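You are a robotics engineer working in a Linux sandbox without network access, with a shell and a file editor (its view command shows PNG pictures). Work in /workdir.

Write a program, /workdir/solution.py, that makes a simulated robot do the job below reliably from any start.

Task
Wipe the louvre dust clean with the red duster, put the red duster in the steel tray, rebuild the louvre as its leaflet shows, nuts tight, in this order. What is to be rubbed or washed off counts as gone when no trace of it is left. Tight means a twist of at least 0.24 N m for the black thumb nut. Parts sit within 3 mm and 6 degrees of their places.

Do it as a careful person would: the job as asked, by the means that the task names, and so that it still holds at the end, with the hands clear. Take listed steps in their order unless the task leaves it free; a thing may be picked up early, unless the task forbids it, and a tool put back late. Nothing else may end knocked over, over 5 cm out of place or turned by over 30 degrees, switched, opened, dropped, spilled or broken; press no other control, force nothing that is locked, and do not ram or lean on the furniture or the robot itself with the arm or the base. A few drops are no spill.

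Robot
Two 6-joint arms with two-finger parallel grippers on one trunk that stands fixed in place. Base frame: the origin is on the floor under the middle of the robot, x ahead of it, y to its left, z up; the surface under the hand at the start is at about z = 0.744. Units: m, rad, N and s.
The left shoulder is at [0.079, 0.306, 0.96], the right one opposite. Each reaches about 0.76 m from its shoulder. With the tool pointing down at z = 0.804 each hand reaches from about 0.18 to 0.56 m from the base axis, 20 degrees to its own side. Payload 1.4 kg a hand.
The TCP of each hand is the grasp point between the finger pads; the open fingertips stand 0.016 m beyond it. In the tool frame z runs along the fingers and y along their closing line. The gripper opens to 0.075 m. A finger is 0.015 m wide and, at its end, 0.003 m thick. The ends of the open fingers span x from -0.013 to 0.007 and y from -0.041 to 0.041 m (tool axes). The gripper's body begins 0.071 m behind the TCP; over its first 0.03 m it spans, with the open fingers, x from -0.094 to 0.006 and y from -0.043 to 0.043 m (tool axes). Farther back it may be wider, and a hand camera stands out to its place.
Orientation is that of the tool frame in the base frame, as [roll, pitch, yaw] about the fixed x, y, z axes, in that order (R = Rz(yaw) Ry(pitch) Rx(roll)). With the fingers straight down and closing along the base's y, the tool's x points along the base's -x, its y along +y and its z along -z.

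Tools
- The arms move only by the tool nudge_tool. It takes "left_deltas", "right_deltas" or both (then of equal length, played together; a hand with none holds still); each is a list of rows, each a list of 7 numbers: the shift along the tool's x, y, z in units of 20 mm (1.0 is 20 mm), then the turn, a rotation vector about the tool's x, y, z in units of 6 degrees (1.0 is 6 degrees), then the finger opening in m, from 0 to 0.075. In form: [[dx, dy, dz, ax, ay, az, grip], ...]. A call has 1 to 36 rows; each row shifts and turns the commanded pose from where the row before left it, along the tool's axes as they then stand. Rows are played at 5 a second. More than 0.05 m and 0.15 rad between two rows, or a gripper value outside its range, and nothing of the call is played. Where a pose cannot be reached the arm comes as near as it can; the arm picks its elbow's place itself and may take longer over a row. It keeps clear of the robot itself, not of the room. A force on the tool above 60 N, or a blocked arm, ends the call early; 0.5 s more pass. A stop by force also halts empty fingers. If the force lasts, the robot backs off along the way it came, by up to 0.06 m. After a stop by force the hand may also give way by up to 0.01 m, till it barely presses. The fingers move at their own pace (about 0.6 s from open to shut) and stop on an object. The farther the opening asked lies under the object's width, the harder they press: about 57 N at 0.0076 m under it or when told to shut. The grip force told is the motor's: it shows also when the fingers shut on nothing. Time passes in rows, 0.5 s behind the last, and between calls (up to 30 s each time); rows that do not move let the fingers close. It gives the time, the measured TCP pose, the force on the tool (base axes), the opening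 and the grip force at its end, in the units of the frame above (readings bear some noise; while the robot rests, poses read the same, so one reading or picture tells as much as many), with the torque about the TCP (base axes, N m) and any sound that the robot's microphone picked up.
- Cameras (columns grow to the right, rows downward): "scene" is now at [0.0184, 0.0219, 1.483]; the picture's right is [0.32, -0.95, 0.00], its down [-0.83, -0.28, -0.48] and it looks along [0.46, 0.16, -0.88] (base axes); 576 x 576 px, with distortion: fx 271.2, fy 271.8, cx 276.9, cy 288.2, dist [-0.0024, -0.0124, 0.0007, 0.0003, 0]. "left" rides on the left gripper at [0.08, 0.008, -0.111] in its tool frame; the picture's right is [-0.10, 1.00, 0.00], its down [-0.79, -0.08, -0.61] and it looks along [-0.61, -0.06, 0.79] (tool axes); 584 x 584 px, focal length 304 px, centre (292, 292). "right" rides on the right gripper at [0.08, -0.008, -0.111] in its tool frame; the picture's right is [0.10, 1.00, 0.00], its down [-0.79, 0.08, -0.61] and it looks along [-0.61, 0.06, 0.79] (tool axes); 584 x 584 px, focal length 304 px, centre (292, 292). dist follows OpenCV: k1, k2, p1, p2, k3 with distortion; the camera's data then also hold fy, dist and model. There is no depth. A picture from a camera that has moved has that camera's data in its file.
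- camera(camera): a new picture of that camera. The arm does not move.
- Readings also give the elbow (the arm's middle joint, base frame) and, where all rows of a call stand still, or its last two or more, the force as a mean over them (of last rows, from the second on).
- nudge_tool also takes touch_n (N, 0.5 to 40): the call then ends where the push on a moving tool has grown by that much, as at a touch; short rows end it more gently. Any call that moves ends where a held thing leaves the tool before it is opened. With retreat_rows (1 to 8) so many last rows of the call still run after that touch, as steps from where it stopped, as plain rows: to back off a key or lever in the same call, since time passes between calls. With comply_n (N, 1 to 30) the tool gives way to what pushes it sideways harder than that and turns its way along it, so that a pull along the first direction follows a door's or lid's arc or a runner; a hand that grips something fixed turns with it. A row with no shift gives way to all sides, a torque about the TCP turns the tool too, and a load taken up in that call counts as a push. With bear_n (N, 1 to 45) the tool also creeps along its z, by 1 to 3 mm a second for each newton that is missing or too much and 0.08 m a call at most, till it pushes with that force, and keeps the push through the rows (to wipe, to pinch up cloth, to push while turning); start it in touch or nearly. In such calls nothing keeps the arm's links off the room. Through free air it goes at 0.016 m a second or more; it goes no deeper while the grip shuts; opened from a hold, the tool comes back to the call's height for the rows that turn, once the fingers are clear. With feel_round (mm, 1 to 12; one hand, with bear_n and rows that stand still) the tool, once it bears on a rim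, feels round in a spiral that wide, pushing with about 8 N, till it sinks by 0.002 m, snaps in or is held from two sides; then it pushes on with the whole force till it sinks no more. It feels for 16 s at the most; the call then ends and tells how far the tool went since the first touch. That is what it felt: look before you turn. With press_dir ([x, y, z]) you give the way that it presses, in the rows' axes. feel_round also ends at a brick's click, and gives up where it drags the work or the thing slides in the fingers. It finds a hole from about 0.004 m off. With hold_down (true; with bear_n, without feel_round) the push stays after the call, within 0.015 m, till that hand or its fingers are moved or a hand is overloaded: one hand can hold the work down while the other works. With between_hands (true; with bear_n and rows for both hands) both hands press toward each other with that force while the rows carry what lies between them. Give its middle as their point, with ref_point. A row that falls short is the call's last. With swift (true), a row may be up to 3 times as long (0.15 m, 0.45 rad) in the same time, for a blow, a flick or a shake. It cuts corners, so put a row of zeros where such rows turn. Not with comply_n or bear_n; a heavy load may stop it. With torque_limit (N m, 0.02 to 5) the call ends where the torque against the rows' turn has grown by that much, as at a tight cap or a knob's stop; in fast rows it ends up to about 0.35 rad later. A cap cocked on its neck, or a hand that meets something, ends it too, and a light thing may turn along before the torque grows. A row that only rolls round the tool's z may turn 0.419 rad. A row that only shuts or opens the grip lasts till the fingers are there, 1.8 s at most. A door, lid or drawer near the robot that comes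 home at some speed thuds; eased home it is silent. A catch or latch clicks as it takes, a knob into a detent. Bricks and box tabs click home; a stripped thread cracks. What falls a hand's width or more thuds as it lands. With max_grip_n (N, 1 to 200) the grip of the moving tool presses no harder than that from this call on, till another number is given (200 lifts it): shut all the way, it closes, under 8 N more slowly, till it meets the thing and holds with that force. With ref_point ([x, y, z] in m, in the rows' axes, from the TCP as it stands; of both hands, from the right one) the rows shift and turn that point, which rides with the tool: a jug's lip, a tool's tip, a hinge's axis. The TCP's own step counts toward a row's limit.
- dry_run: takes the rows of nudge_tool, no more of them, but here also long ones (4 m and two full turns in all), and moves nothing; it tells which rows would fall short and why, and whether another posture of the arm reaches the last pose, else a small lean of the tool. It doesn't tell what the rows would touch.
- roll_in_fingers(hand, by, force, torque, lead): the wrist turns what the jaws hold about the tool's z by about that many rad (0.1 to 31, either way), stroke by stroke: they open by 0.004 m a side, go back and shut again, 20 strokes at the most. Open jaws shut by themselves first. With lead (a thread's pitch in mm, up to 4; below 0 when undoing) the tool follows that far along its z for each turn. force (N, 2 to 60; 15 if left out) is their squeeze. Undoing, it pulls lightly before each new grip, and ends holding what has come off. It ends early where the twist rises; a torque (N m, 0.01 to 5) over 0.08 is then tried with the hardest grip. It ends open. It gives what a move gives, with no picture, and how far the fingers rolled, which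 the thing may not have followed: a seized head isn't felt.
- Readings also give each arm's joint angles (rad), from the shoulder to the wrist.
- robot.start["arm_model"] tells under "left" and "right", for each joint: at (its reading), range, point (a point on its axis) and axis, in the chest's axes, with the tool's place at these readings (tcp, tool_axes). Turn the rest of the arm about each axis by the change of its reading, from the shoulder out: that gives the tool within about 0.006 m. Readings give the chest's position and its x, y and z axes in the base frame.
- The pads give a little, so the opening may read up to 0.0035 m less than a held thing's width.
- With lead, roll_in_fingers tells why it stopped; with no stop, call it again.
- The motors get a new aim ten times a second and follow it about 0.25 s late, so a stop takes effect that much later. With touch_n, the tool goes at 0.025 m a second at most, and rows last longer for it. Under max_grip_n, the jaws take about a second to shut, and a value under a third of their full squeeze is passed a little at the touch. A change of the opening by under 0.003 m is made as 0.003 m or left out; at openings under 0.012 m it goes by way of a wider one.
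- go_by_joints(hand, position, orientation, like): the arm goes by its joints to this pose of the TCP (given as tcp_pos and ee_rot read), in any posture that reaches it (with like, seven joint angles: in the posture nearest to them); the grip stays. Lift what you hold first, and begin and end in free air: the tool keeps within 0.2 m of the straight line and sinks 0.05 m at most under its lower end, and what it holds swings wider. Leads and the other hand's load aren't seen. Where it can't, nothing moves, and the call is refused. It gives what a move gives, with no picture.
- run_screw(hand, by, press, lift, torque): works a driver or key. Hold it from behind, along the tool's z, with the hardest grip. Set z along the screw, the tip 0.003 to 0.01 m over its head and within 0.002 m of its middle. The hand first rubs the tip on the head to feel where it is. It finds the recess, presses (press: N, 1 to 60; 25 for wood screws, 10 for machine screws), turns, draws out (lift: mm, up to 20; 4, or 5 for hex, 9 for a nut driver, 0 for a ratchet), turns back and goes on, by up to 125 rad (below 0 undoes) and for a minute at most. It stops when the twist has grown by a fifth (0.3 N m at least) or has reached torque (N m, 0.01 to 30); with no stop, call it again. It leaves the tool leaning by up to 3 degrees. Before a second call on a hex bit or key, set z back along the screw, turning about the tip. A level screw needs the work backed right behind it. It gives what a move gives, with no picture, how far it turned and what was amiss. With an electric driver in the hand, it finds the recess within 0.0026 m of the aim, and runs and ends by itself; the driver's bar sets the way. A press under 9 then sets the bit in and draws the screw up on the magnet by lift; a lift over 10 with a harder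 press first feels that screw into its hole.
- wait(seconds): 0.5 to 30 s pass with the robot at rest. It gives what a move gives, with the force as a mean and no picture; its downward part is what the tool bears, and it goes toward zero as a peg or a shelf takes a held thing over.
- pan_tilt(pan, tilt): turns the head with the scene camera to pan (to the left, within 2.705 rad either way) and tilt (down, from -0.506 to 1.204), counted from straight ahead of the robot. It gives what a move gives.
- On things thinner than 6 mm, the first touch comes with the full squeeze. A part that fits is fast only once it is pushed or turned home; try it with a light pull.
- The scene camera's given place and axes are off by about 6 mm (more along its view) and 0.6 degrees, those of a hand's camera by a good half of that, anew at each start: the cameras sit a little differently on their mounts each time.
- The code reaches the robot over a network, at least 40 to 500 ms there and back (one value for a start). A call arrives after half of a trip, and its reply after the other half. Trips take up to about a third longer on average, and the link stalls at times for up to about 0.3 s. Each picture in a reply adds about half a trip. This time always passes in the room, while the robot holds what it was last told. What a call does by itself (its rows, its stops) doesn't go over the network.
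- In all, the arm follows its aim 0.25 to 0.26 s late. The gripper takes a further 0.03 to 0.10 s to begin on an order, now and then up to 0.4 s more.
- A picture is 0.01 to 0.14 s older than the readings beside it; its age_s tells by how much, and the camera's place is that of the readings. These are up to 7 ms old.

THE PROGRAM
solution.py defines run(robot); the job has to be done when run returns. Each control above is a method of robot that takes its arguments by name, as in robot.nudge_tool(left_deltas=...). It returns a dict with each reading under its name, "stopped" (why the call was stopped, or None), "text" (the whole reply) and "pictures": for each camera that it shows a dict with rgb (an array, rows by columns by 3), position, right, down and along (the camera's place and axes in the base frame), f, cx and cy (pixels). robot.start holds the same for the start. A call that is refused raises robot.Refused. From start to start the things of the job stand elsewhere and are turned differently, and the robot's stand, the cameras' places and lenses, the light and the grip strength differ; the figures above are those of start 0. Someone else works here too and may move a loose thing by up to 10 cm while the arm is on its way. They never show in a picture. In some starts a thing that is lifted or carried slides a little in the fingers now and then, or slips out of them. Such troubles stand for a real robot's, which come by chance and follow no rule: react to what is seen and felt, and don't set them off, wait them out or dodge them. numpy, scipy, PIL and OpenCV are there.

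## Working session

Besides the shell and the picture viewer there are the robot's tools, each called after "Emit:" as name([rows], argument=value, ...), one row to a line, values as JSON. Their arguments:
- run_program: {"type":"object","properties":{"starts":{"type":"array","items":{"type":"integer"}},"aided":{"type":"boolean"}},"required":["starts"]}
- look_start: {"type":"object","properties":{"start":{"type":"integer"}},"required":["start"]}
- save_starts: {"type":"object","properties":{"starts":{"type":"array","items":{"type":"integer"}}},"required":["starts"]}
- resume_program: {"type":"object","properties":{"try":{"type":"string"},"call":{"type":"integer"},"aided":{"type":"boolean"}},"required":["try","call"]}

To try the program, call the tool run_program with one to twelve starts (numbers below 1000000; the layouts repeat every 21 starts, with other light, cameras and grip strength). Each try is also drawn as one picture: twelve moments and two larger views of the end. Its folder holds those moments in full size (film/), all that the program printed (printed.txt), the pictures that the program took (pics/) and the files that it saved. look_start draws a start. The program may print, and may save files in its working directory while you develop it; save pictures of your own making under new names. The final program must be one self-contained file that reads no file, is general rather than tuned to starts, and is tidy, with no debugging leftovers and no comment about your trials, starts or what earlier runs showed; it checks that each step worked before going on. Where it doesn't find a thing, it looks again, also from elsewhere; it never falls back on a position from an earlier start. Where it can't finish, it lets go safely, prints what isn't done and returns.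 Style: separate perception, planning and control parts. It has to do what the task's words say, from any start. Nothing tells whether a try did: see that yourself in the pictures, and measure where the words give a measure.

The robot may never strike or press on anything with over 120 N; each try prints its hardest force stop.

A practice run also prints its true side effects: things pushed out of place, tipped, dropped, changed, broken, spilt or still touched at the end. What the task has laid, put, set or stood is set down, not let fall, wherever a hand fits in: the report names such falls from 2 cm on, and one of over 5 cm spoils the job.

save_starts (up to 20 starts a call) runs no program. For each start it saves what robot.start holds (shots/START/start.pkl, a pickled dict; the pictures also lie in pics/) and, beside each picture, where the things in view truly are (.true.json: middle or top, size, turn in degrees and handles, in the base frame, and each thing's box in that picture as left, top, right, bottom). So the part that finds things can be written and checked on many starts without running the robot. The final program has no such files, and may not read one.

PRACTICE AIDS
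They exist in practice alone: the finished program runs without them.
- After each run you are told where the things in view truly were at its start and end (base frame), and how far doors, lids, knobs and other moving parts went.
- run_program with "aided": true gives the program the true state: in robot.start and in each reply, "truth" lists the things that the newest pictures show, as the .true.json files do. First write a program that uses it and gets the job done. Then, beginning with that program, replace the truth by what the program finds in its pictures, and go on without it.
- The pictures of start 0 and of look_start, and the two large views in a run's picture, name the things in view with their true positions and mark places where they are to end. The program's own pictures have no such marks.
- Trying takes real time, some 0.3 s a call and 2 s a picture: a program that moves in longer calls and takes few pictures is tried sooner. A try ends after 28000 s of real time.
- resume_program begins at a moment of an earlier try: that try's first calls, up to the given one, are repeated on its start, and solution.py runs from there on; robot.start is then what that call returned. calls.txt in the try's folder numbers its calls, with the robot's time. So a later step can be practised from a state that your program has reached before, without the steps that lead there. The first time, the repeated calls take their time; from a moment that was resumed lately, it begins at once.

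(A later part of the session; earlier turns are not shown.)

View /workdir/v/a.png

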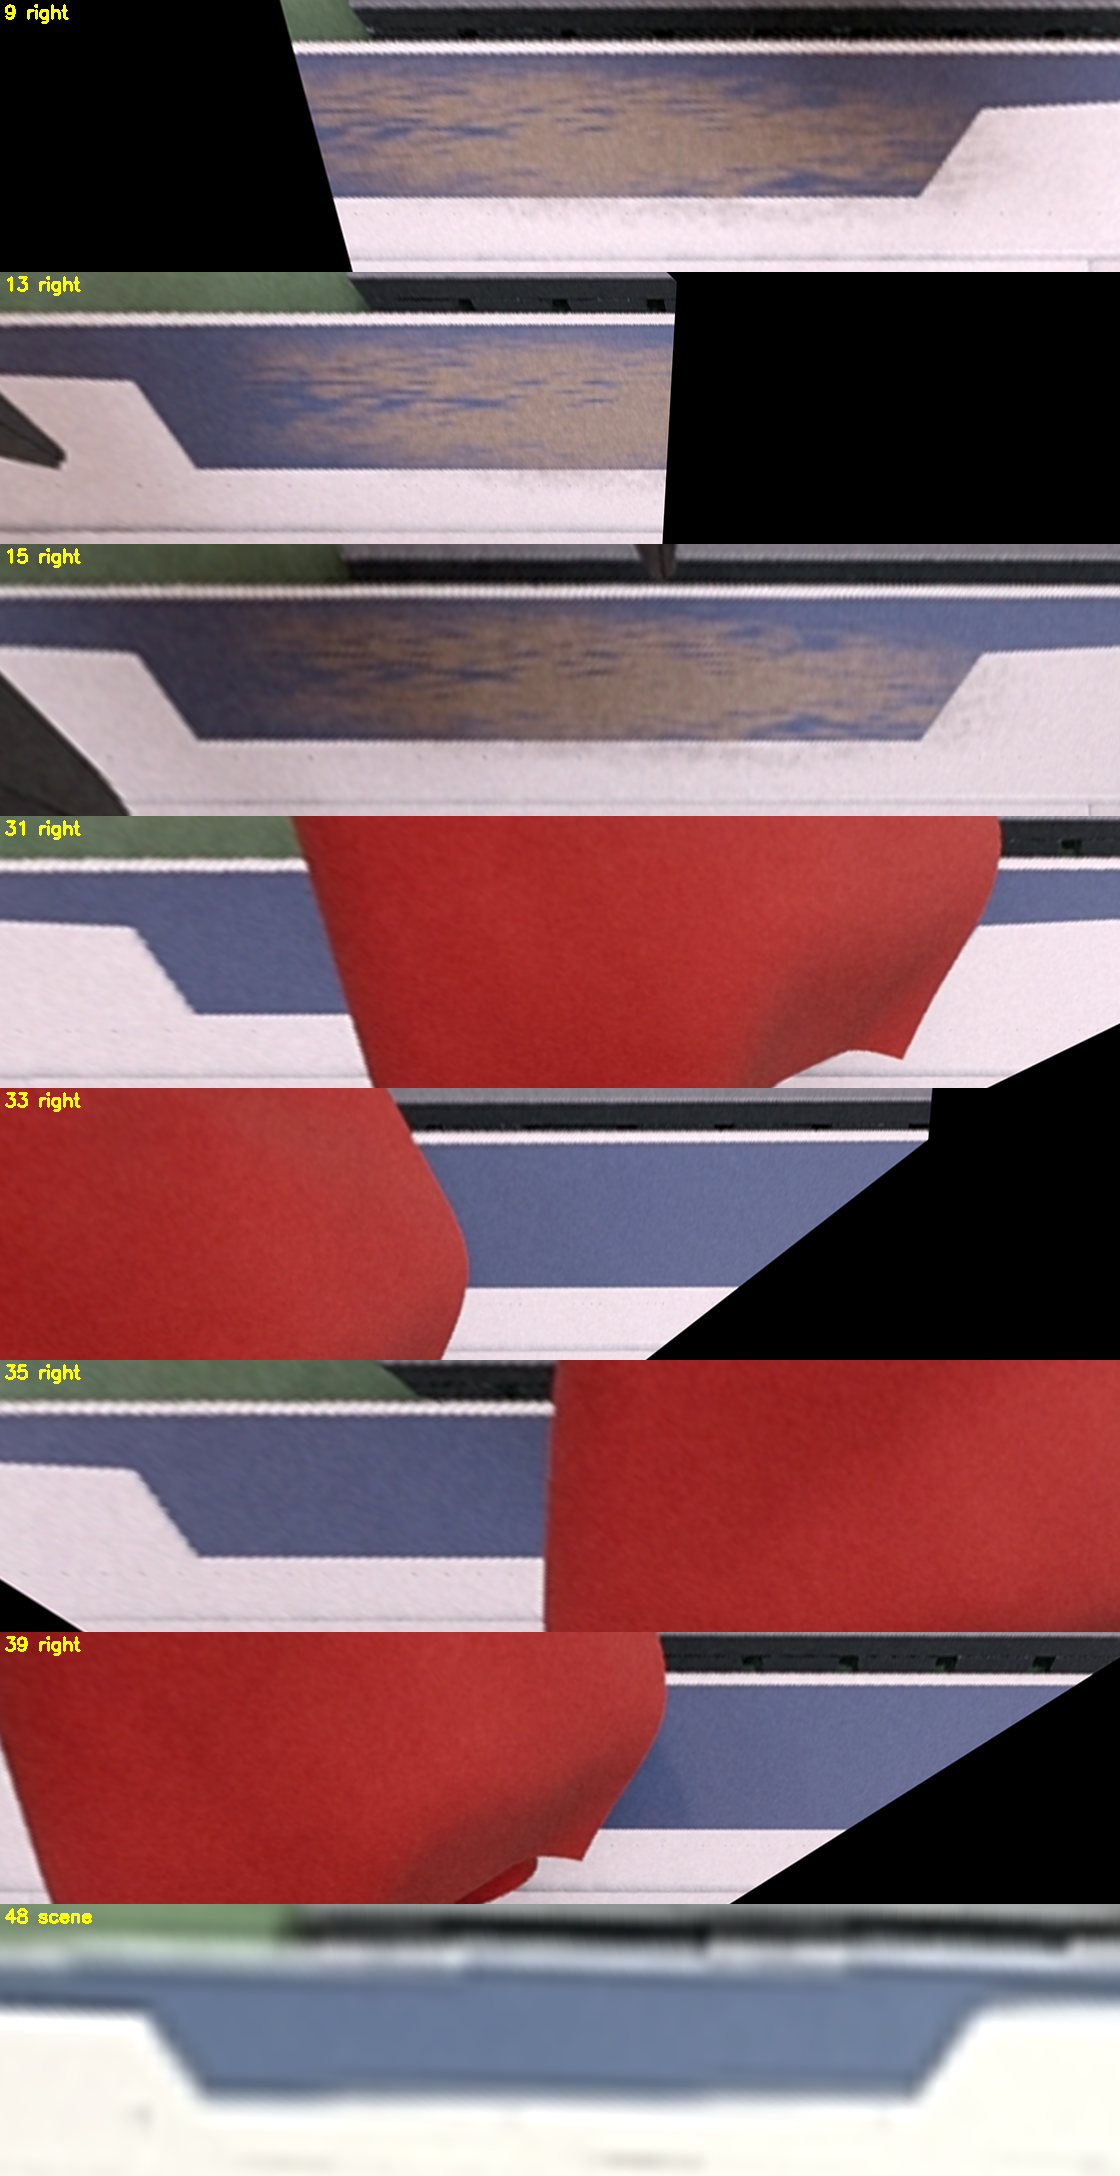

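```bash
cd /workdir && ls runs/052_start164/pics | head -8; ls runs/052_start164; head -c 600 runs/053_start164/pics/063_scene.json; echo; grep -c . runs/053_start164/calls.txt; tail -3 runs/053_start164/calls.txt | cut -c1-300; grep -rl "louvre dust" runs/053_start164 | head; cat dev/job.py
```

```text
000_left.json
000_left.png
000_right.json
000_right.png
000_scene.json
000_scene.png
005_scene.json
005_scene.png
calls.txt
data.pkl
film
film.png
log.txt
pics
printed.txt
solution.py
state0.pkl
state112.pkl
state136.pkl
state167.pkl
state196.pkl
state224.pkl
state251.pkl
state276.pkl
state301.pkl
state328.pkl
state366.pkl
state39.pkl
state413.pkl
state447.pkl
state48.pkl
state5.pkl
state537.pkl
state621.pkl
state696.pkl
state74.pkl
state792.pkl
{"position": [0.0268, -0.0037, 1.4879], "right": [-0.0511, -0.9987, 0.0], "down": [-0.8397, 0.043, -0.5413], "along": [0.5406, -0.0277, -0.8408], "f": 290.0, "cx": 276.9, "cy": 288.2, "fy": 290.6, "dist": [-0.0024, -0.0124, 0.0007, 0.0003, 0], "model": "radial", "age_s": 0.038}
48
46 106.7 s nudge_tool
47 110.2 s nudge_tool
48 110.4 s camera
runs/053_start164/state0.pkl
runs/053_start164/solution.py
runs/053_start164/state48.pkl
runs/053_start164/data.pkl
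runs/053_start164/state5.pkl
runs/053_start164/state39.pkl
def before(cls,name,fn):
    f=getattr(cls,name)
    def g(self,*a,**k): fn(self,*a,**k);return f(self,*a,**k)
    setattr(cls,name,g)
_LF=[None]
wrap_method(Fit,'__init__',lambda f,r,*a,**k:_LF.__setitem__(0,f))
FT=lambda:f'fit {_LF[0].matched}/{_LF[0].seen}/{_LF[0].total} {(_LF[0].motion*SC).round(1)}'
Trouble.__init__=lambda s,*a:LOG('TROUBLE',*a)
wrap_method(Job,'do',lambda j,r,*a:r and LOG('SKIPPED',r))
before(Job,'do',lambda j,*a:checkpoint(j,j.robot,j.steps[0][0] if j.steps and a[0]!='finish' else 'finish'))
wrap_method(Workplace,'take_stock',lambda c,r,p,parts,*a:LOG('stock',' '.join(f'{t.part.name.split()[-1]}({t.place[0,3]*1000:.0f},{t.place[1,3]*1000:.0f})' for t in r),[len(c.room.all_of(P)) for P in Job.STOCK]))
before(Fitter,'pick',lambda s,g:LOG('grasp',g.arm.name,round(g.cost,2),TL(g.tool),'->',TL(g.goal@g.hold)))
wrap_method(Arm,'set_fingers',lambda a,r,*x:LOG('fingers',a.opening,a.squeeze))
_KD=[]
wrap_method(Arm,'press',lambda a,r,T,**k:(LOG(' press',(a.miss(T)*SC).round(1)[3:],a.force[2]),_KD.append((a.name,a.q,a.aimed_joints,a.force,a.moment))))
before(Arm,'comb',lambda a,T,p,r:LOG('comb',r*1000))
wrap_method(Arm,'poise',lambda a,r,T,*x:LOG(' poise',(a.miss(T)*SC).round(1)[2:]))
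wrap_method(Fitter,'carry',lambda s,r,h:LOG('held',r or 'UNSEEN',FT(),TRUE(s.workplace,s.grasp.thing.part.name,place_of(_LF[0].place)),'mine',P6(s.grasp.arm.tool@s.in_hand@pose([0,0,-s.grasp.thing.part.size[2]/2]))))
wrap_method(Fitter,'swing_onto_far_stud',lambda s,r,*a:LOG('swung',r,FT()))
wrap_method(Fitter,'work_in',lambda s,r,T,p,e:LOG('in',r,s.grasp.thing.part.name[-3:],((apply(s.grasp.arm.tool,[p])-apply(T,[p]))[0]@s.grasp.goal[:3,:3]*1000).round(1)))
wrap_method(Fitter,'is_caught',lambda s,r,*a:LOG('caught',r))
_H={}
wrap_method(NutSetter,'sinks_at',lambda s,r,*a:_H.__setitem__('pk',_H.get('pk',0)+1))
wrap_method(NutSetter,'set_on',lambda s,r:LOG('in',r,'nut',(s.miss()@_H['job'].fitter.grasp.goal[:3,:3]*1000).round(1),'pecks',_H.pop('pk')-1))
wrap_method(BarLayer,'move',lambda s,r,*a:_H.setdefault('mv',[]).append((place_of(inv(s.pocket)@s.arm.tool@s.corner)*[1,-s.side,1]/MM).round().astype(int)))
wrap_method(BarLayer,'lay_in',lambda s,r:LOG('laid',r,*_H.pop('mv')[:6]))
def _slid(a,r,rep):
    j=_H.get('job');f=j and getattr(j,'fitter',None)
    if not(f and f.grasp and f.grasp.arm is a and f.in_hand is not None): return
    P=f.grasp.thing.part;c=apply(a.tool@f.in_hand,[[0,0,-P.size[2]/2]])[0]
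    if _H.get('g') is not f.grasp: _H.update(g=f.grasp,p=None,lost=False)
    if a.grip>0: _H['lost']=True
    if not f.holding and a.opening<P.size[1] and not _H['lost']: LOG('  LOST',P.name,a.opening,(c*1000).round());_H['lost']=True
    ts=sorted([(apply(j.workplace.base,[t['centre']])[0],t) for t in rep.get('truth',[]) if P.name in t['name'] and 'centre' in t],key=lambda x:norm(x[0]-c))[:1]
    if ts and norm(ts[0][0]-c)<0.06 and f.holding:
        p=apply(inv(a.tool),[ts[0][0]-_OFF(j.workplace)])[0];p=apply(inv(f.grasp.hold@pose()) if 0 else f.grasp.hold,[p])[0]
        if _H['p'] is None: _H['p']=p
        elif norm(p-_H['p'])>0.0035: LOG('  SLID',P.name.split()[-1],((p-_H['p'])*1000).round(),'tilt',ts[0][1].get('tilt'),'h',round(c[2]*1000));_H['p']=p
def _OFF(c):
    TRUE(c,'',0*UP) if not hasattr(c,'Fi') else 0
    return -apply(c.Fi@inv(c.base),[[0,0,0]])[0] if hasattr(c,'Fi') else 0
wrap_method(Arm,'take',_slid)
wrap_method(Fitter,'sits_right',lambda s,r,a,T,P,g,*x:LOG('sits',r,TRUE(s.workplace,P.name,place_of(g))))
wrap_method(Arm,'settle',lambda a,r,T,*x:'VERB' in globals() and LOG('  settle q',((a.q-a.calibration.joints(T))*1000).round(),'aim',((a.aimed_joints-a.calibration.joints(T))*1000).round(),'lag',(a.lag*1000).round()))
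before(Arm,'drag',lambda a,T,w:LOG('drag',a.name,TL(T),w*1000))
def _far(j):
    j.workplace.find({NUT:1});n=max(j.room.all_of(NUT),key=lambda n:min(norm(place_of(n.place)-place_of(a.calibration.root)) for a in j.workplace.arms));j.fitter.take([n],[pose([*STUDS[0],0.019])]);j.fitter.put_aside()
Job.far=_far
_TW=[]
wrap_method(NutDriver,'offset',lambda s,r:r>.0035 and _TW.append('o%d'%round(r*1000)))
wrap_method(NutDriver,'stroke',lambda s,r,*a:_TW.append('S' if s.arm.stopped else round(float(s.arm.moment[2])*100)))
wrap_method(NutDriver,'tighten',lambda s,r:_TW.append('T%d'%round(s.arm.moment[2]*100)))
def _rd(s,r): LOG('driven',r,s.arm.name,round((s.turning.first-s.turning.last)/DEG),TL(s.turning.tools(0.))[-20:],*_TW);_TW.clear()
wrap_method(NutDriver,'run_down',_rd)
before(Wiper,'take',lambda s,p:LOG('pinch',p.arm.name,round(p.cost,2),TL(p.tool),P6(p.cloth.place)))
wrap_method(Wiper,'wipe',lambda s,r,d:LOG('wiped',TL(s.arm.tool)))
wrap_method(Wiper,'dust_left',lambda s,r:LOG('dust left',r))
wrap_method(Cloth,'lies_in',lambda s,r,t,*x:LOG('in tray',r,(lambda l:((np.abs(l)<TRAY.size[:2]/2+0.008).all(1).mean().round(2),l.mean(0)*1000))(apply(inv(t.place),s.points)[:,:2])))
wrap_method(Workplace,'hunt',lambda s,r,ps,P,T:LOG('HUNT',P.name,P6(T),r is not None and (P6(r),r[2,:3].round(2)),TRUE(s,P.name,place_of(T if r is None else r))))
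def _wrapf(name,after):
    f=globals()[name]
    def g(*a,**k):
        r=f(*a,**k);after(r,*a,**k);return r
    globals()[name]=g
_wrapf('dust_in',lambda r,p:LOG('dust',r[0].mean().round(2),r[1].sum()))
_wrapf('seated_place',lambda r,p,P,g,*a:LOG('  seen',r is not None and (untwist(inv(g)@r)*SC)[[1,5]].round(1)))
_wrapf('route',lambda r,*a:r[1]<0.003 and LOG('ROUTE GAP',round(r[1]*1000,1)))
def _loud(name):
    f=getattr(Job,name)
    def g(s,*a):
        try: return f(s,*a)
        except Trouble: raise
        except Exception: LOG('TROUBLE EXC',_tb.format_exc());raise
    setattr(Job,name,g)
for _n in 'look_round wipe stow_duster clear_opening gather_nuts fit screw_on recover finish'.split(): _loud(_n)
def run(robot):
    robot=Spy(robot)
    try:
        job=restore(robot) or Job(robot)
        if 'STEPS' in globals(): job.steps=STEPS(job.steps)
        _H['job']=job
        job.run()
        while 'GOON' in globals() and job.steps and job.workplace: LOG('SKIPPED');job.run()
        LOG('END t',robot.t,'real',round(_time.time()-_T0),'left',len(job.steps))
    except Exception: LOG(_tb.format_exc());print(_tb.format_exc()[-200:])
    dump(robot,kd=_KD)
```

```bash
cd /workdir/dev && python t81.py 053_start117 20 70 0.3 8
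```

```text
(no output)
```

View /workdir/v/a.png

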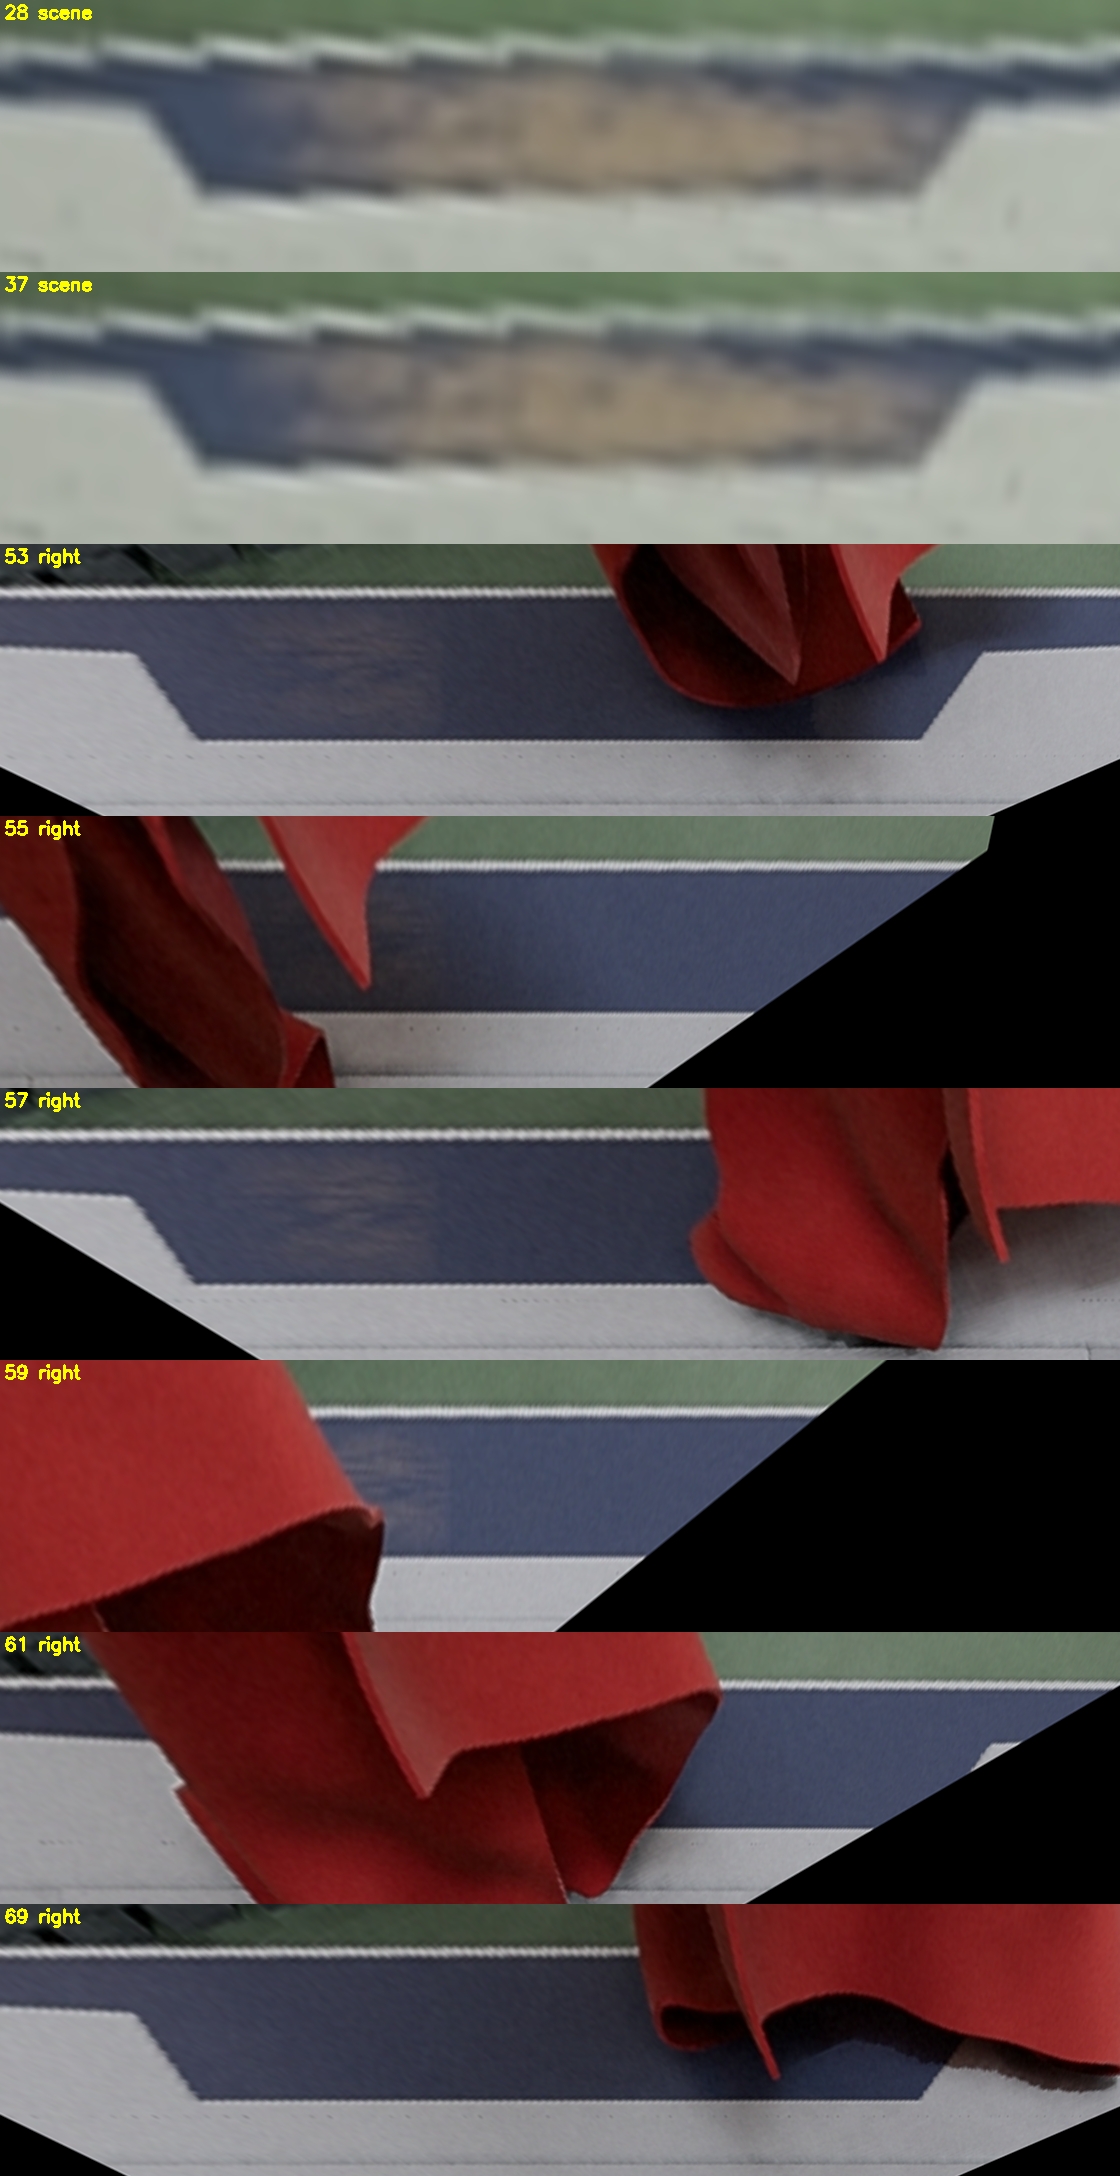

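```bash
cd /workdir && cat src/90_job.py; ./lg 053_start117 40 100 | cut -c1-200 | head -40; ./lg 053_start159 20 100 | cut -c1-200 | head -40
```

```text
# ======================================================================================================
# The job
# ======================================================================================================


class Job:
    """The task's steps in their order. Each one checks its result, and raises Trouble to be tried again."""

    TRIES = 7
    STOCK = {DUSTER: 1, TRAY: 1, STRIP: 2, VANE: 9, BAR: 1, NUT: 4}
    STRIP_GOALS = [flat_pose(u, 0, STRIP.size[2], np.pi / 2) for u in STUDS[::2, 0]]
    NUT_GOALS = [pose([*stud, STRIP.size[2] + NUT.size[2]]) for stud in STUDS]

    def __init__(self, robot):
        self.robot, self.workplace, self.at_seat, self.attempt, self.rakings_left = robot, None, None, 0, 6
        self.steps = [("finding the louvre and its parts", "look_round"), ("wiping the dust off", "wipe"),
                      ("putting the duster in the tray", "stow_duster"), ("clearing the frame's opening", "clear_opening")]
        self.steps += [(f"fitting vane {i + 1}", "fit", VANE, pose([0, v, 0])) for i, v in enumerate(SLOTS)]
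        self.steps += [("fitting the tie bar", "fit", BAR, flat_pose(0, 0, 0.008, np.pi / 2))]
        self.steps += [("bringing the nuts within reach", "gather_nuts")]
        self.steps += [(f"fitting trim strip {i + 1}", "fit", STRIP, goal) for i, goal in enumerate(self.STRIP_GOALS)]
        self.steps += [(f"fitting and tightening nut {i + 1}", "screw_on", NUT, goal) for i, goal in enumerate(self.NUT_GOALS)]

    def look_round(self):
        if self.workplace is None:
            self.workplace = Workplace(self.robot)
            self.room, self.fitter, self.wiper = self.workplace.room, Fitter(self.workplace), Wiper(self.workplace)
        self.workplace.clear_view()
        self.workplace.find(self.STOCK)

    def wipe(self):
        for depth in (0.003, 0.006, 0.009):
            self.wiper.fetch_for(self.wiper.stroke_ends())
            self.wiper.wipe(depth)
            if not self.wiper.dust_left():
                return
        raise Trouble("some dust is still to be seen")

    def stow_duster(self):
        self.workplace.find({TRAY: 1})
        if not self.room.all_of(TRAY):
            raise Trouble("the tray is not to be found")
        tray = self.room.all_of(TRAY)[0]
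        floor = place_of(tray.place) - (0.008, 0, TRAY.size[2] - 0.004)
        if all(np.isinf(leaning(self.room, arm, [floor + 0.02 * UP])[1]) for arm in self.workplace.arms):
            self.workplace.refute(tray)
            raise Trouble("no hand reaches the tray")
        self.wiper.fetch_for([floor + 0.02 * UP])
        self.wiper.lay(floor)
        if not self.room.all_of(TRAY):
            self.room.things.append(tray)
        if not any(cloth.lies_in(self.room.all_of(TRAY)[0], 0.96 - 0.035 * self.attempt) for cloth in self.room.all_of(DUSTER)):
            raise Trouble("the duster does not lie inside the tray")

    def clear_opening(self):
        """Nuts that lie inside the frame would be shut in by the vanes, so they are set aside first."""
        arm = self.workplace.nearest_arm(np.zeros(3))
        for _ in range(5):
            inside = self.workplace.nuts_in_opening(arm)
            if not inside:
                return
            spots = free_spots(self.room, [arm.calibration], 0.05) or free_spots(self.room, [arm.calibration], 0.03)
            self.fitter.take(inside, [pose(spot + NUT.size[2] * UP) for spot in spots])
            self.fitter.set_down()
        raise Trouble("a nut still lies inside the frame")

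    def gather_nuts(self):
        """A nut that the fingers cannot get behind is raked nearer while there is still a loose strip to do it with."""
        arms = self.workplace.arms
        if self.fitter.holding:
            self.fitter.put_aside()
        while self.rakings_left:
            self.workplace.find({NUT: len(STUDS), STRIP: 1})
            far = [nut for nut in self.room.all_of(NUT) if is_out_of_reach(self.room, arms, nut)]
            if not far or not self.room.all_of(STRIP):
                return
            self.rakings_left -= 1
            nut = self.workplace.seen_again(min(far, key=lambda nut: norm(place_of(nut.place))))
            self.fitter.rake(nut, lambda nut: best_grasp(self.room, arms, [nut], [nut.place], rough=True).cost < 2, self.STRIP_GOALS[0])

    def fetch(self, part, goal):
        things = self.workplace.one_more(part)
        if not things:
            raise Trouble(f"no {part.name} is to be found")
        things = sorted((thing for thing in things if thing.astray), key=lambda thing: -thing.place[2, 3])[:1] or things
        if part is VANE:
            things = sorted(things, key=lambda thing: -thing.place[1, 3])[:1]
        self.fitter.take(things, [goal])

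    def fit(self, part, goal):
        """After a try that got as far as the seat, looks there first, so that no seat gets a second part."""
        fitter, seat = self.fitter, SEATS[part]
        if fitter.holding and part is not VANE and (fitter.misfits > 1 or not fitter.is_bound_for(goal)):
            fitter.put_aside()
        elif not fitter.holding and self.at_seat and fitter.sits_right(*self.at_seat, part, goal, seat.rest):
            return
        if not fitter.holding:
            self.fetch(part, goal)
        if not fitter.carry(seat.clear + 0.012) and part in (BAR, STRIP) and self.attempt % 3 == 0:
            fitter.put_back()
            raise Trouble(f"the {part.name} does not sit in the fingers as it should")
        self.at_seat = fitter.grasp.arm, fitter.grasp.goal @ fitter.grasp.hold
        if not (fitter.insert() and fitter.release()):
            raise Trouble(f"the {part.name} does not go into its seat")
        if not fitter.sits_right(*self.at_seat, part, goal, seat.rest):
            raise Trouble(f"the {part.name} is not seen down in its seat")

    def screw_on(self, part, goal):
        self.fit(part, goal)
        nut = min(self.room.all_of(part, fitted=True), key=lambda nut: norm(place_of(nut.place) - place_of(goal)))
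        driver = NutDriver(self.workplace, nut)
        self.at_seat = driver.arm, driver.arm.tool
        tight = driver.run_down()
        if not (self.fitter.sits_right(*self.at_seat, part, goal) and tight):
            raise Trouble("the nut has not come down tight")

    def recover(self):
        """Backs the hands off the work, and forgets a part that a hand has lost."""
        if self.fitter.is_held_back():
            self.fitter.release()
        if self.fitter.grasp and not self.fitter.holding:
            self.fitter.grasp.arm.set_fingers(self.fitter.grasp.arm.opening + 0.012)
            self.room.held.place = self.fitter.grasp.arm.tool @ self.fitter.in_hand
            self.room.lose(self.room.held)
            self.fitter.grasp = self.room.held = None
        for arm in self.workplace.arms:
            if arm.tool[2, 3] < 0.06:
                arm.press(within_reach(arm.calibration, raised(arm.tool, 0.07 - arm.tool[2, 3])), step=0.008)

    def do(self, action, *arguments):
        """Tries a step a few times. Gives what was wrong in the end, or None."""
        problem = self.at_seat = None
        for self.attempt in range(self.TRIES):
            try:
                if self.attempt and self.workplace:
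                    self.recover()
                return getattr(self, action)(*arguments)
            except (Trouble, ValueError, IndexError) as trouble:
                problem = str(trouble)
        return problem

    def finish(self):
        """Puts down what a hand may still hold, and takes the hands clear."""
        self.recover()
        if self.fitter.holding:
            self.fitter.put_aside()
        if self.wiper.has_duster():
            self.wiper.lay(place_of(self.room.held.place) - DUSTER.size[2] * UP)
        for arm in self.workplace.arms:
            self.workplace.park(arm)

    def run(self):
        """After a step that cannot be done, only the steps of its own kind are still tried."""
        failed = []
        while self.steps and all(step[1:3] == self.steps[0][1:3] for step in failed):
            problem = self.do(*self.steps[0][1:])
            step = self.steps.pop(0)
            if problem:
                failed.append(step)
                print(f"Not done: {step[0]}, as {problem}.")
            if self.workplace and (failed or not self.steps):
                self.do("finish")
        if self.steps:
            print("Not begun: " + ", ".join(step[0] for step in self.steps) + ".")


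def run(robot):
    Job(robot).run()
 |[1.9 1.3 3.2] 2.3
43 fingers 0.0041 16.3 |[-1.1 -0.7 1.7] 2.3
51 wiped [120.2 -133.7 136.2] yaw -76.3 tilt 0.0 roll 56.7
53 dust 0.05 0
55 dust 0.57 0
57 dust 0.2 0
59 dust 0.43 8
61 dust 0.29 0
61 dust left True |[0.8 -0.2 0.9] 2.2
67 wiped [123.7 -132.7 139.1] yaw -76.8 tilt -0.3 roll 57.7
69 dust 0.04 0
71 dust 0.24 0
73 dust 0.24 0
75 dust 0.45 0
77 dust 0.31 0
77 dust left False
77 == putting the duster in the tray t 190.3 real 624
78  MOVED vane [-31 -234] by [1 -2 -1] 19
78  MOVED vane [-28 -260] by [0 -2 -1] 19
78  MOVED vane [-23 -312] by [0 -2 -1] 19 |[-0.1 0.2 0.3] 0.3
82 fingers 0.0348 0.1
86 stock duster(-7-439) tray(-8-480) [1 1 2 9 1 4]
86 in tray False ((0.82) array([-4.31 40.96]))
86 TROUBLE the duster does not lie inside the tray
86 pinch right 0.04 [-10.3 -439.1 -16.2] yaw -21.2 tilt 8.0 roll 0.0 [-6.6 -438.8 -1 0] |[-0.8 -1 5.6] 3.2
92 fingers 0.0041 57.2 |[-1.1 0.8 -3.4] 0.6
99 fingers 0.0352 0.1
 |[-4.3 1.5 10.6] -0.3 |[4.3 0.6 5] 0.2
28 stock duster(157-247) [1 1 2 9 1 4]
31 drag right [169.9 -239.9 -21.2] yaw -72.4 tilt 0.0 roll 40.0 [-33.36 -10.58 -0] |[9.2 -0.6 7] 2.6 |[5 0.3 5.2] -0.5
37 stock duster(122-252) [1 1 2 9 1 4]
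37 pinch right 0.62 [103.6 -256.3 -18.1] yaw 2.3 tilt 28.0 roll 0.0 [122.3 -251.6 -1 0] |[1.1 -2 2.4] 2.8
43 fingers 0.0041 21.2 |[2.1 0.2 3.5] 1.6
51 wiped [123 -134.3 137.6] yaw -75.2 tilt 0.4 roll 57.0
53 dust 0.24 0
53 ROUTE GAP 0.6
55 dust 0.53 0
57 dust 0.53 0
59 dust 0.43 0
61 dust 0.47 0
61 dust left False
61 == putting the duster in the tray t 144.7 real 478 |[-0.7 1.1 -1.7] 1.1
66 fingers 0.0349 0.1
70 stock duster(1-465) tray(-4-476) [1 1 2 9 1 4]
70 in tray True ((1.0) array([3.32 11.85]))
70 == finish t 163.2 real 527
70 END t 163.2 real 527 left 0
```

```bash
cd /workdir && cat src/70_arm.py; sed -n "$(grep -n 'def leaning' src/65_grasps.py | cut -d: -f1),+22p" src/65_grasps.py
```

```text
# ======================================================================================================
# Control: moving one arm
# ======================================================================================================


class Trouble(Exception):
    """A step did not go as it should."""


class Arm:
    """Plays joint paths as rows of nudge_tool and keeps track of the commanded pose.

    The joints stick a few millimetres short of their aim. Rocking them ever less about the aim
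    brings them to rest on it.
    """

    ROW_SHIFT, ROW_TURN, ROWS = 0.045, 0.14, 36
    LAG = np.array([5, 13, 8, 7, 8, 8]) * 0.001
    STIFFNESS = np.array([250, 250, 250, 60, 30, 30])
    ROCKING = np.array([0.6, 0, 0, 0, 1, 1])
    SETTLING = np.r_[np.linspace(0.022, 0.004, 8) * (-1) ** np.arange(8), 0]

    def __init__(self, robot, name, side):
        self.robot, self.name, self.kinematics = robot, name, Kinematics(side)
        self.calibration, self.whites, self.parked = None, [], False
        self.lag, self.trim = self.LAG, np.zeros(6)
        self.take(robot.start)
        self.aim, self.grip = self.reading, Hand.OPEN
        self.told_mount = inv(self.reading) @ Picture(robot.start["pictures"][name]).told

    def take(self, reply):
        def value(key):
            return reply[f"{self.name}_{key}"]

        self.reading = pose(value("tcp_pos"), Rotation.from_euler("xyz", value("ee_rot")).as_matrix())
        self.q = self.kinematics.inverse(self.reading)
        self.opening, self.squeeze = value("gripper_width"), value("gripper_force")
        self.force, self.moment = np.array(value("wrist_force")), np.array(value("moment"))
        self.angles, self.stopped = value("joint angles"), reply["stopped"]

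    @property
    def tool(self):
        return self.calibration.tool(self.q)

    @property
    def aimed_joints(self):
        return self.kinematics.inverse(self.aim)

    def links(self):
        joints = apply(self.calibration.base(self.calibration.values), self.kinematics.chain(self.q)[0])
        return [(joints[i], joints[i + 1]) for i in (1, 2, 3)]

    def blocks(self):
        """The links and the hand, with some room round them."""
        hand = Box(self.tool @ pose([0.005, 0, 0.03]), (0.24, 0.15, 0.26))
        return [Box.round_line(a, b, 0.05) for a, b in self.links()] + [hand]

    def silhouette(self):
        """Convex sets of points that cover the arm in a picture."""
        ball = np.array([way for way in itertools.product((-1, 0, 1), repeat=3) if any(way)])
        ball = 0.058 * ball / norm(ball)[:, None]
        hand = Hand.blocks_in_view(self.opening) + [Hand.MOTOR.corners(), np.vstack([Hand.CAMERA.corners(), Hand.MOTOR.corners()[:4]])]
        return [np.vstack([a + ball, b + ball]) for a, b in self.links()] + [apply(self.tool, points) for points in hand]

    def rows_to(self, joints, grips, longest):
        aims, rows, last = self.kinematics.forward(joints), [], self.aim
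        for aim, grip in zip(aims, grips):
            step = untwist(inv(last) @ aim)
            pieces = int(max(norm(step[3:]) / self.ROW_SHIFT, norm(step[:3]) / self.ROW_TURN) / longest) + 1
            for piece in blend(last, aim, np.arange(1, pieces + 1) / pieces):
                step = untwist(inv(last) @ piece)
                rows.append(([*step[3:] / 0.02, *step[:3] / (6 * DEG), grip], piece))
                last = piece
        return rows

    def anchor(self):
        """Rows count from the commanded pose, which no reading tells and which the robot may shift. This sets it anew."""
        orientation = Rotation.from_matrix(self.aim[:3, :3]).as_euler("xyz")
        try:
            self.take(self.robot.go_by_joints(hand=self.name, position=place_of(self.aim).tolist(),
                                              orientation=orientation.tolist(), like=list(self.angles)))
        except self.robot.Refused:
            if norm(place_of(self.reading) - place_of(self.aim)) > 0.012:
                self.aim = self.reading

    def play(self, joints, grip=None, may_stop=False, **options):
        """Runs through joint angles, one row each. Tells whether all rows ran."""
        grips = np.broadcast_to(self.grip if grip is None else grip, len(joints)).clip(0, Hand.OPEN)
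        rows = self.rows_to(np.asarray(joints), grips, 3 if options.get("swift") else 1)
        self.parked = False
        for first in range(0, len(rows), self.ROWS):
            deltas, aims = zip(*rows[first:first + self.ROWS])
            try:
                self.take(self.robot.nudge_tool(**{f"{self.name}_deltas": np.round(deltas, 6).tolist()}, **options))
            except self.robot.Refused as refusal:
                raise Trouble(f"a move was refused: {refusal}") from None
            self.aim, self.grip = self.reading if self.stopped else aims[-1], deltas[-1][6]
            if self.stopped and may_stop:
                return False
            if self.stopped:
                raise Trouble(f"the {self.name} arm stopped: {self.stopped}")
        return True

    def paced(self, path, speed=1.0):
        """A dense joint path thinned out to rows that start and end gently."""
        steps = untwist(inv(self.kinematics.forward(path[:-1])) @ self.kinematics.forward(path[1:]))
        effort = np.r_[0, np.cumsum(np.maximum(norm(steps[:, 3:]) / self.ROW_SHIFT, norm(steps[:, :3]) / self.ROW_TURN) + 1e-9)]
        count = int(1.25 * effort[-1] / speed) + 2
        shares = 0.6 * np.arange(1, count + 1) / count + 0.4 * eased(count)
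        return np.stack([np.interp(shares * effort[-1], effort, column) for column in path.T], 1)

    def led(self, tools):
        """Rows through true poses, each joint's aim leading by as much as that joint lags."""
        joints = self.calibration.joints(tools)
        leads = [np.zeros(6)]
        for step in np.diff(np.vstack([self.q, joints]), axis=0):
            leads.append(np.clip(leads[-1] + step / 0.008, -1, 1))
        return joints + self.trim + self.lag * leads[1:] * np.abs(leads[1:])

    def line(self, tool, step=0.005):
        way = untwist(inv(self.tool) @ tool)
        count = int(max(norm(way[3:]) / step, norm(way[:3]) / (6 * step))) + 1
        return self.led(blend(self.tool, tool, np.arange(1, count + 1) / count))

    def glide(self, tool, grip=None, step=0.005):
        """Moves straight to a true pose through free air, and learns from where the joints come to rest."""
        way = self.calibration.joints(tool) - self.q
        self.play(self.line(tool, step), grip)
        short = (self.calibration.joints(tool) - self.q) * np.sign(way)
        self.lag = np.clip(self.lag + 0.25 * np.clip(short, -0.006, 0.006) * (np.abs(way) > 0.025), 0.5 * self.LAG, 1.8 * self.LAG)

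    def press(self, tool, step=0.005):
        """Moves straight toward a pose that something may keep it from reaching."""
        self.play(self.line(tool, step))

    def miss(self, tool):
        """From a true pose to the tool's own: turn and shift, in the room's axes."""
        return np.r_[rotvec(self.tool[:3, :3] @ tool[:3, :3].T), place_of(self.tool) - place_of(tool)]

    def settle(self, tool, tolerance=0.0007, tries=4):
        """Rocks the joints that move the tool sideways, ever less, until they rest where this pose wants them."""
        joints = self.calibration.joints(tool)
        for _ in range(tries):
            aside = untwist(inv(tool) @ self.calibration.tool(np.where(self.ROCKING, self.q, joints)))
            if norm(aside[3:]) + 0.06 * norm(aside[:3]) < tolerance:
                break
            middle = np.where(self.ROCKING, joints, self.aimed_joints)
            self.play(middle + np.outer(self.SETTLING, self.ROCKING))

    def poise(self, tool, point, tolerance, tries=4):
        """Comes down to a pose until a point that rides with the tool is plumb above where it should be.

        What the load makes the joints sag is trimmed out of the aims that follow.
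        """
        for attempt in range(tries):
            self.glide(raised(tool, 0.018), step=0.008)
            self.settle(raised(tool, 0.018), tolerance, 2)
            self.glide(tool)
            self.trim += 0.7 * np.clip(self.calibration.joints(tool) - self.q, -0.012, 0.012) * (self.ROCKING == 0)
            if norm((apply(self.tool, [point]) - apply(tool, [point]))[0] * [1, 1, 0.2]) < tolerance * (1 + attempt / 4):
                break

    def strain(self, point, forces):
        """How far the joints' aims must lead for a point of the tool to push with these forces."""
        in_base = forces @ self.calibration.base(self.calibration.values)[:3, :3]
        return in_base @ self.kinematics.levers(self.q, point) / self.STIFFNESS

    def comb(self, tool, point, reach, force=3.5):
        """Bears down on a point of the tool and rubs it to and fro while creeping outward, so that no hole is missed."""
        count = 3 * int(2 * reach / 0.00075)
        track = np.c_[np.linspace(-reach, reach, count), (reach + 0.006) * np.cos(np.arange(count) * np.pi / 3)]
        tools = shifted(tool, track @ rot_about(2, heading_to(self.calibration, apply(tool, [point])[0]))[:, :2].T)
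        self.play(self.led(raised(np.array([self.tool, tool, tools[0], tools[0]]), [0.005, 0.008, 0.008, 0.002])))
        joints = self.calibration.joints(tools)
        creep = np.sign(joints[-6:].sum(0) - joints[:6].sum(0)) * (self.ROCKING == 0)
        self.play(joints + self.trim + self.lag * creep + self.strain(point, -force * UP))

    def drag(self, tool, way):
        """Sets the shut fingertips down, draws them along and lifts them off."""
        self.glide(raised(tool, 0.02), 0.0, step=0.008)
        self.settle(raised(tool, 0.02), 0.002)
        self.press(tool)
        self.press(shifted(tool, way), step=0.008)
        self.glide(within_reach(self.calibration, shifted(tool, 0.9 * way + HOVER * UP)), step=0.008)

    def set_fingers(self, opening, force=200):
        self.play([self.aimed_joints], opening, max_grip_n=force)

    def let_go(self, opening, may_stop=False):
        """Stops pressing, then opens the fingers."""
        self.play([self.q, self.q], [self.grip, opening], may_stop)
def leaning(room, arm, points, without=()):
    """The tool axes with which the shut fingertips get best to all these points, and their cost."""
    points = np.array(points)
    farthest = points[norm(points - place_of(arm.calibration.root)).argmax()]
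    yaws, tilts, spins = grid(heading_to(arm.calibration, farthest) + span(20, 20) * DEG, np.arange(0, 66, 5) * DEG, span(90, 45) * DEG)
    axes = tool_axes(yaws, tilts) @ rot_about(2, spins)
    without = [*without, *room.all_of(DUSTER), *room.all_of(TRAY)]
    costs = hand_costs(room, arm.calibration, on_fingertips(points[:, None], axes), 0.01, without)
    costs = costs.max(0) + 2 * tilts ** 2 + 0.3 * spins ** 2
    return axes[costs.argmin()], costs.min()


def is_free_way(room, thing, way):
    """Whether a nut or the duster can be slid this way over the table."""
    path = np.r_[place_of(thing.place)[:2], TABLE + 0.006] + np.outer(np.linspace(0, 1, 12), way)
    gaps, needed = room.distance(path[:, None], room.blocks([thing])), 0.015 if thing.part is NUT else 0.05
    return gaps.min() >= min(gaps[0] - 0.001, needed) and gaps[-1] > needed + 0.003


class Drag:
    """How an arm can hook its shut fingers behind a nut, or into the duster, and draw it to where it is handy."""

    def __init__(self, room, arm, thing, is_handy, beyonds=(0.026, 0.02, 0.015)):
```

```bash
cd /workdir && cat >> dev/job.py <<'E'
def _dustin(c,p,*a,**k):
    if any(t['name']=='louvre dust' for t in c.robot.last.get('truth',[])) and _H.get('wiped'): LOG('  TRUEDUST',round(p.shows(BAND).mean(),2),[{k:v for k,v in t.items() if k not in('name','centre','yaw','tilt','foot_top_z')} for t in c.robot.last['truth'] if t['name']=='louvre dust'])
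wrap_method(Workplace,'picture',_dustin);wrap_method(Workplace,'scene_picture',_dustin)
wrap_method(Wiper,'wipe',lambda s,r,*a:_H.__setitem__('wiped',1))
E
cat > dev/x4.py <<'E'
def _wipe(self):
    for depth in (0.003,0.006,0.009,0.012):
        self.wiper.fetch_for(self.wiper.stroke_ends())
        self.wiper.wipe(depth)
        self.wiper.dust_left()
        self.workplace.scene_picture()
Job.wipe=_wipe
E
grep -n "def scene_picture" -A14 src/80_cell.py; python dev/build.py log.py job.py x4.py "STEPS=lambda s:s[:3]"
```

```text
65:    def scene_picture(self, reply=None):
66-        picture = Picture((reply or self.robot.camera(camera="scene"))["pictures"]["scene"])
67-        picture.camera = self.base @ picture.told
68-        picture.cover(self.arms[0].silhouette() + self.arms[1].silhouette() + [self.room.platform.corners()], 6)
69-        self.register(picture, spread(0.5, 5), self.scene_whites)
70-        return picture
71-
72-    def picture(self, arm):
73-        """A picture from a hand's camera. Each one that shows the frame also improves the arm's calibration."""
74-        picture = Picture(self.robot.camera(camera=arm.name)["pictures"][arm.name])
75-        arm.q = arm.kinematics.inverse(picture.told @ inv(arm.told_mount))
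76-        picture.camera = arm.calibration.camera(arm.q)
77-        blocks = [apply(arm.tool, corners) for corners in Hand.blocks_in_view(arm.opening)]
78-        picture.cover(blocks, 3)
79-        picture.cover(self.other(arm).silhouette() + [self.room.platform.grown(0.01).corners()], 10)
```

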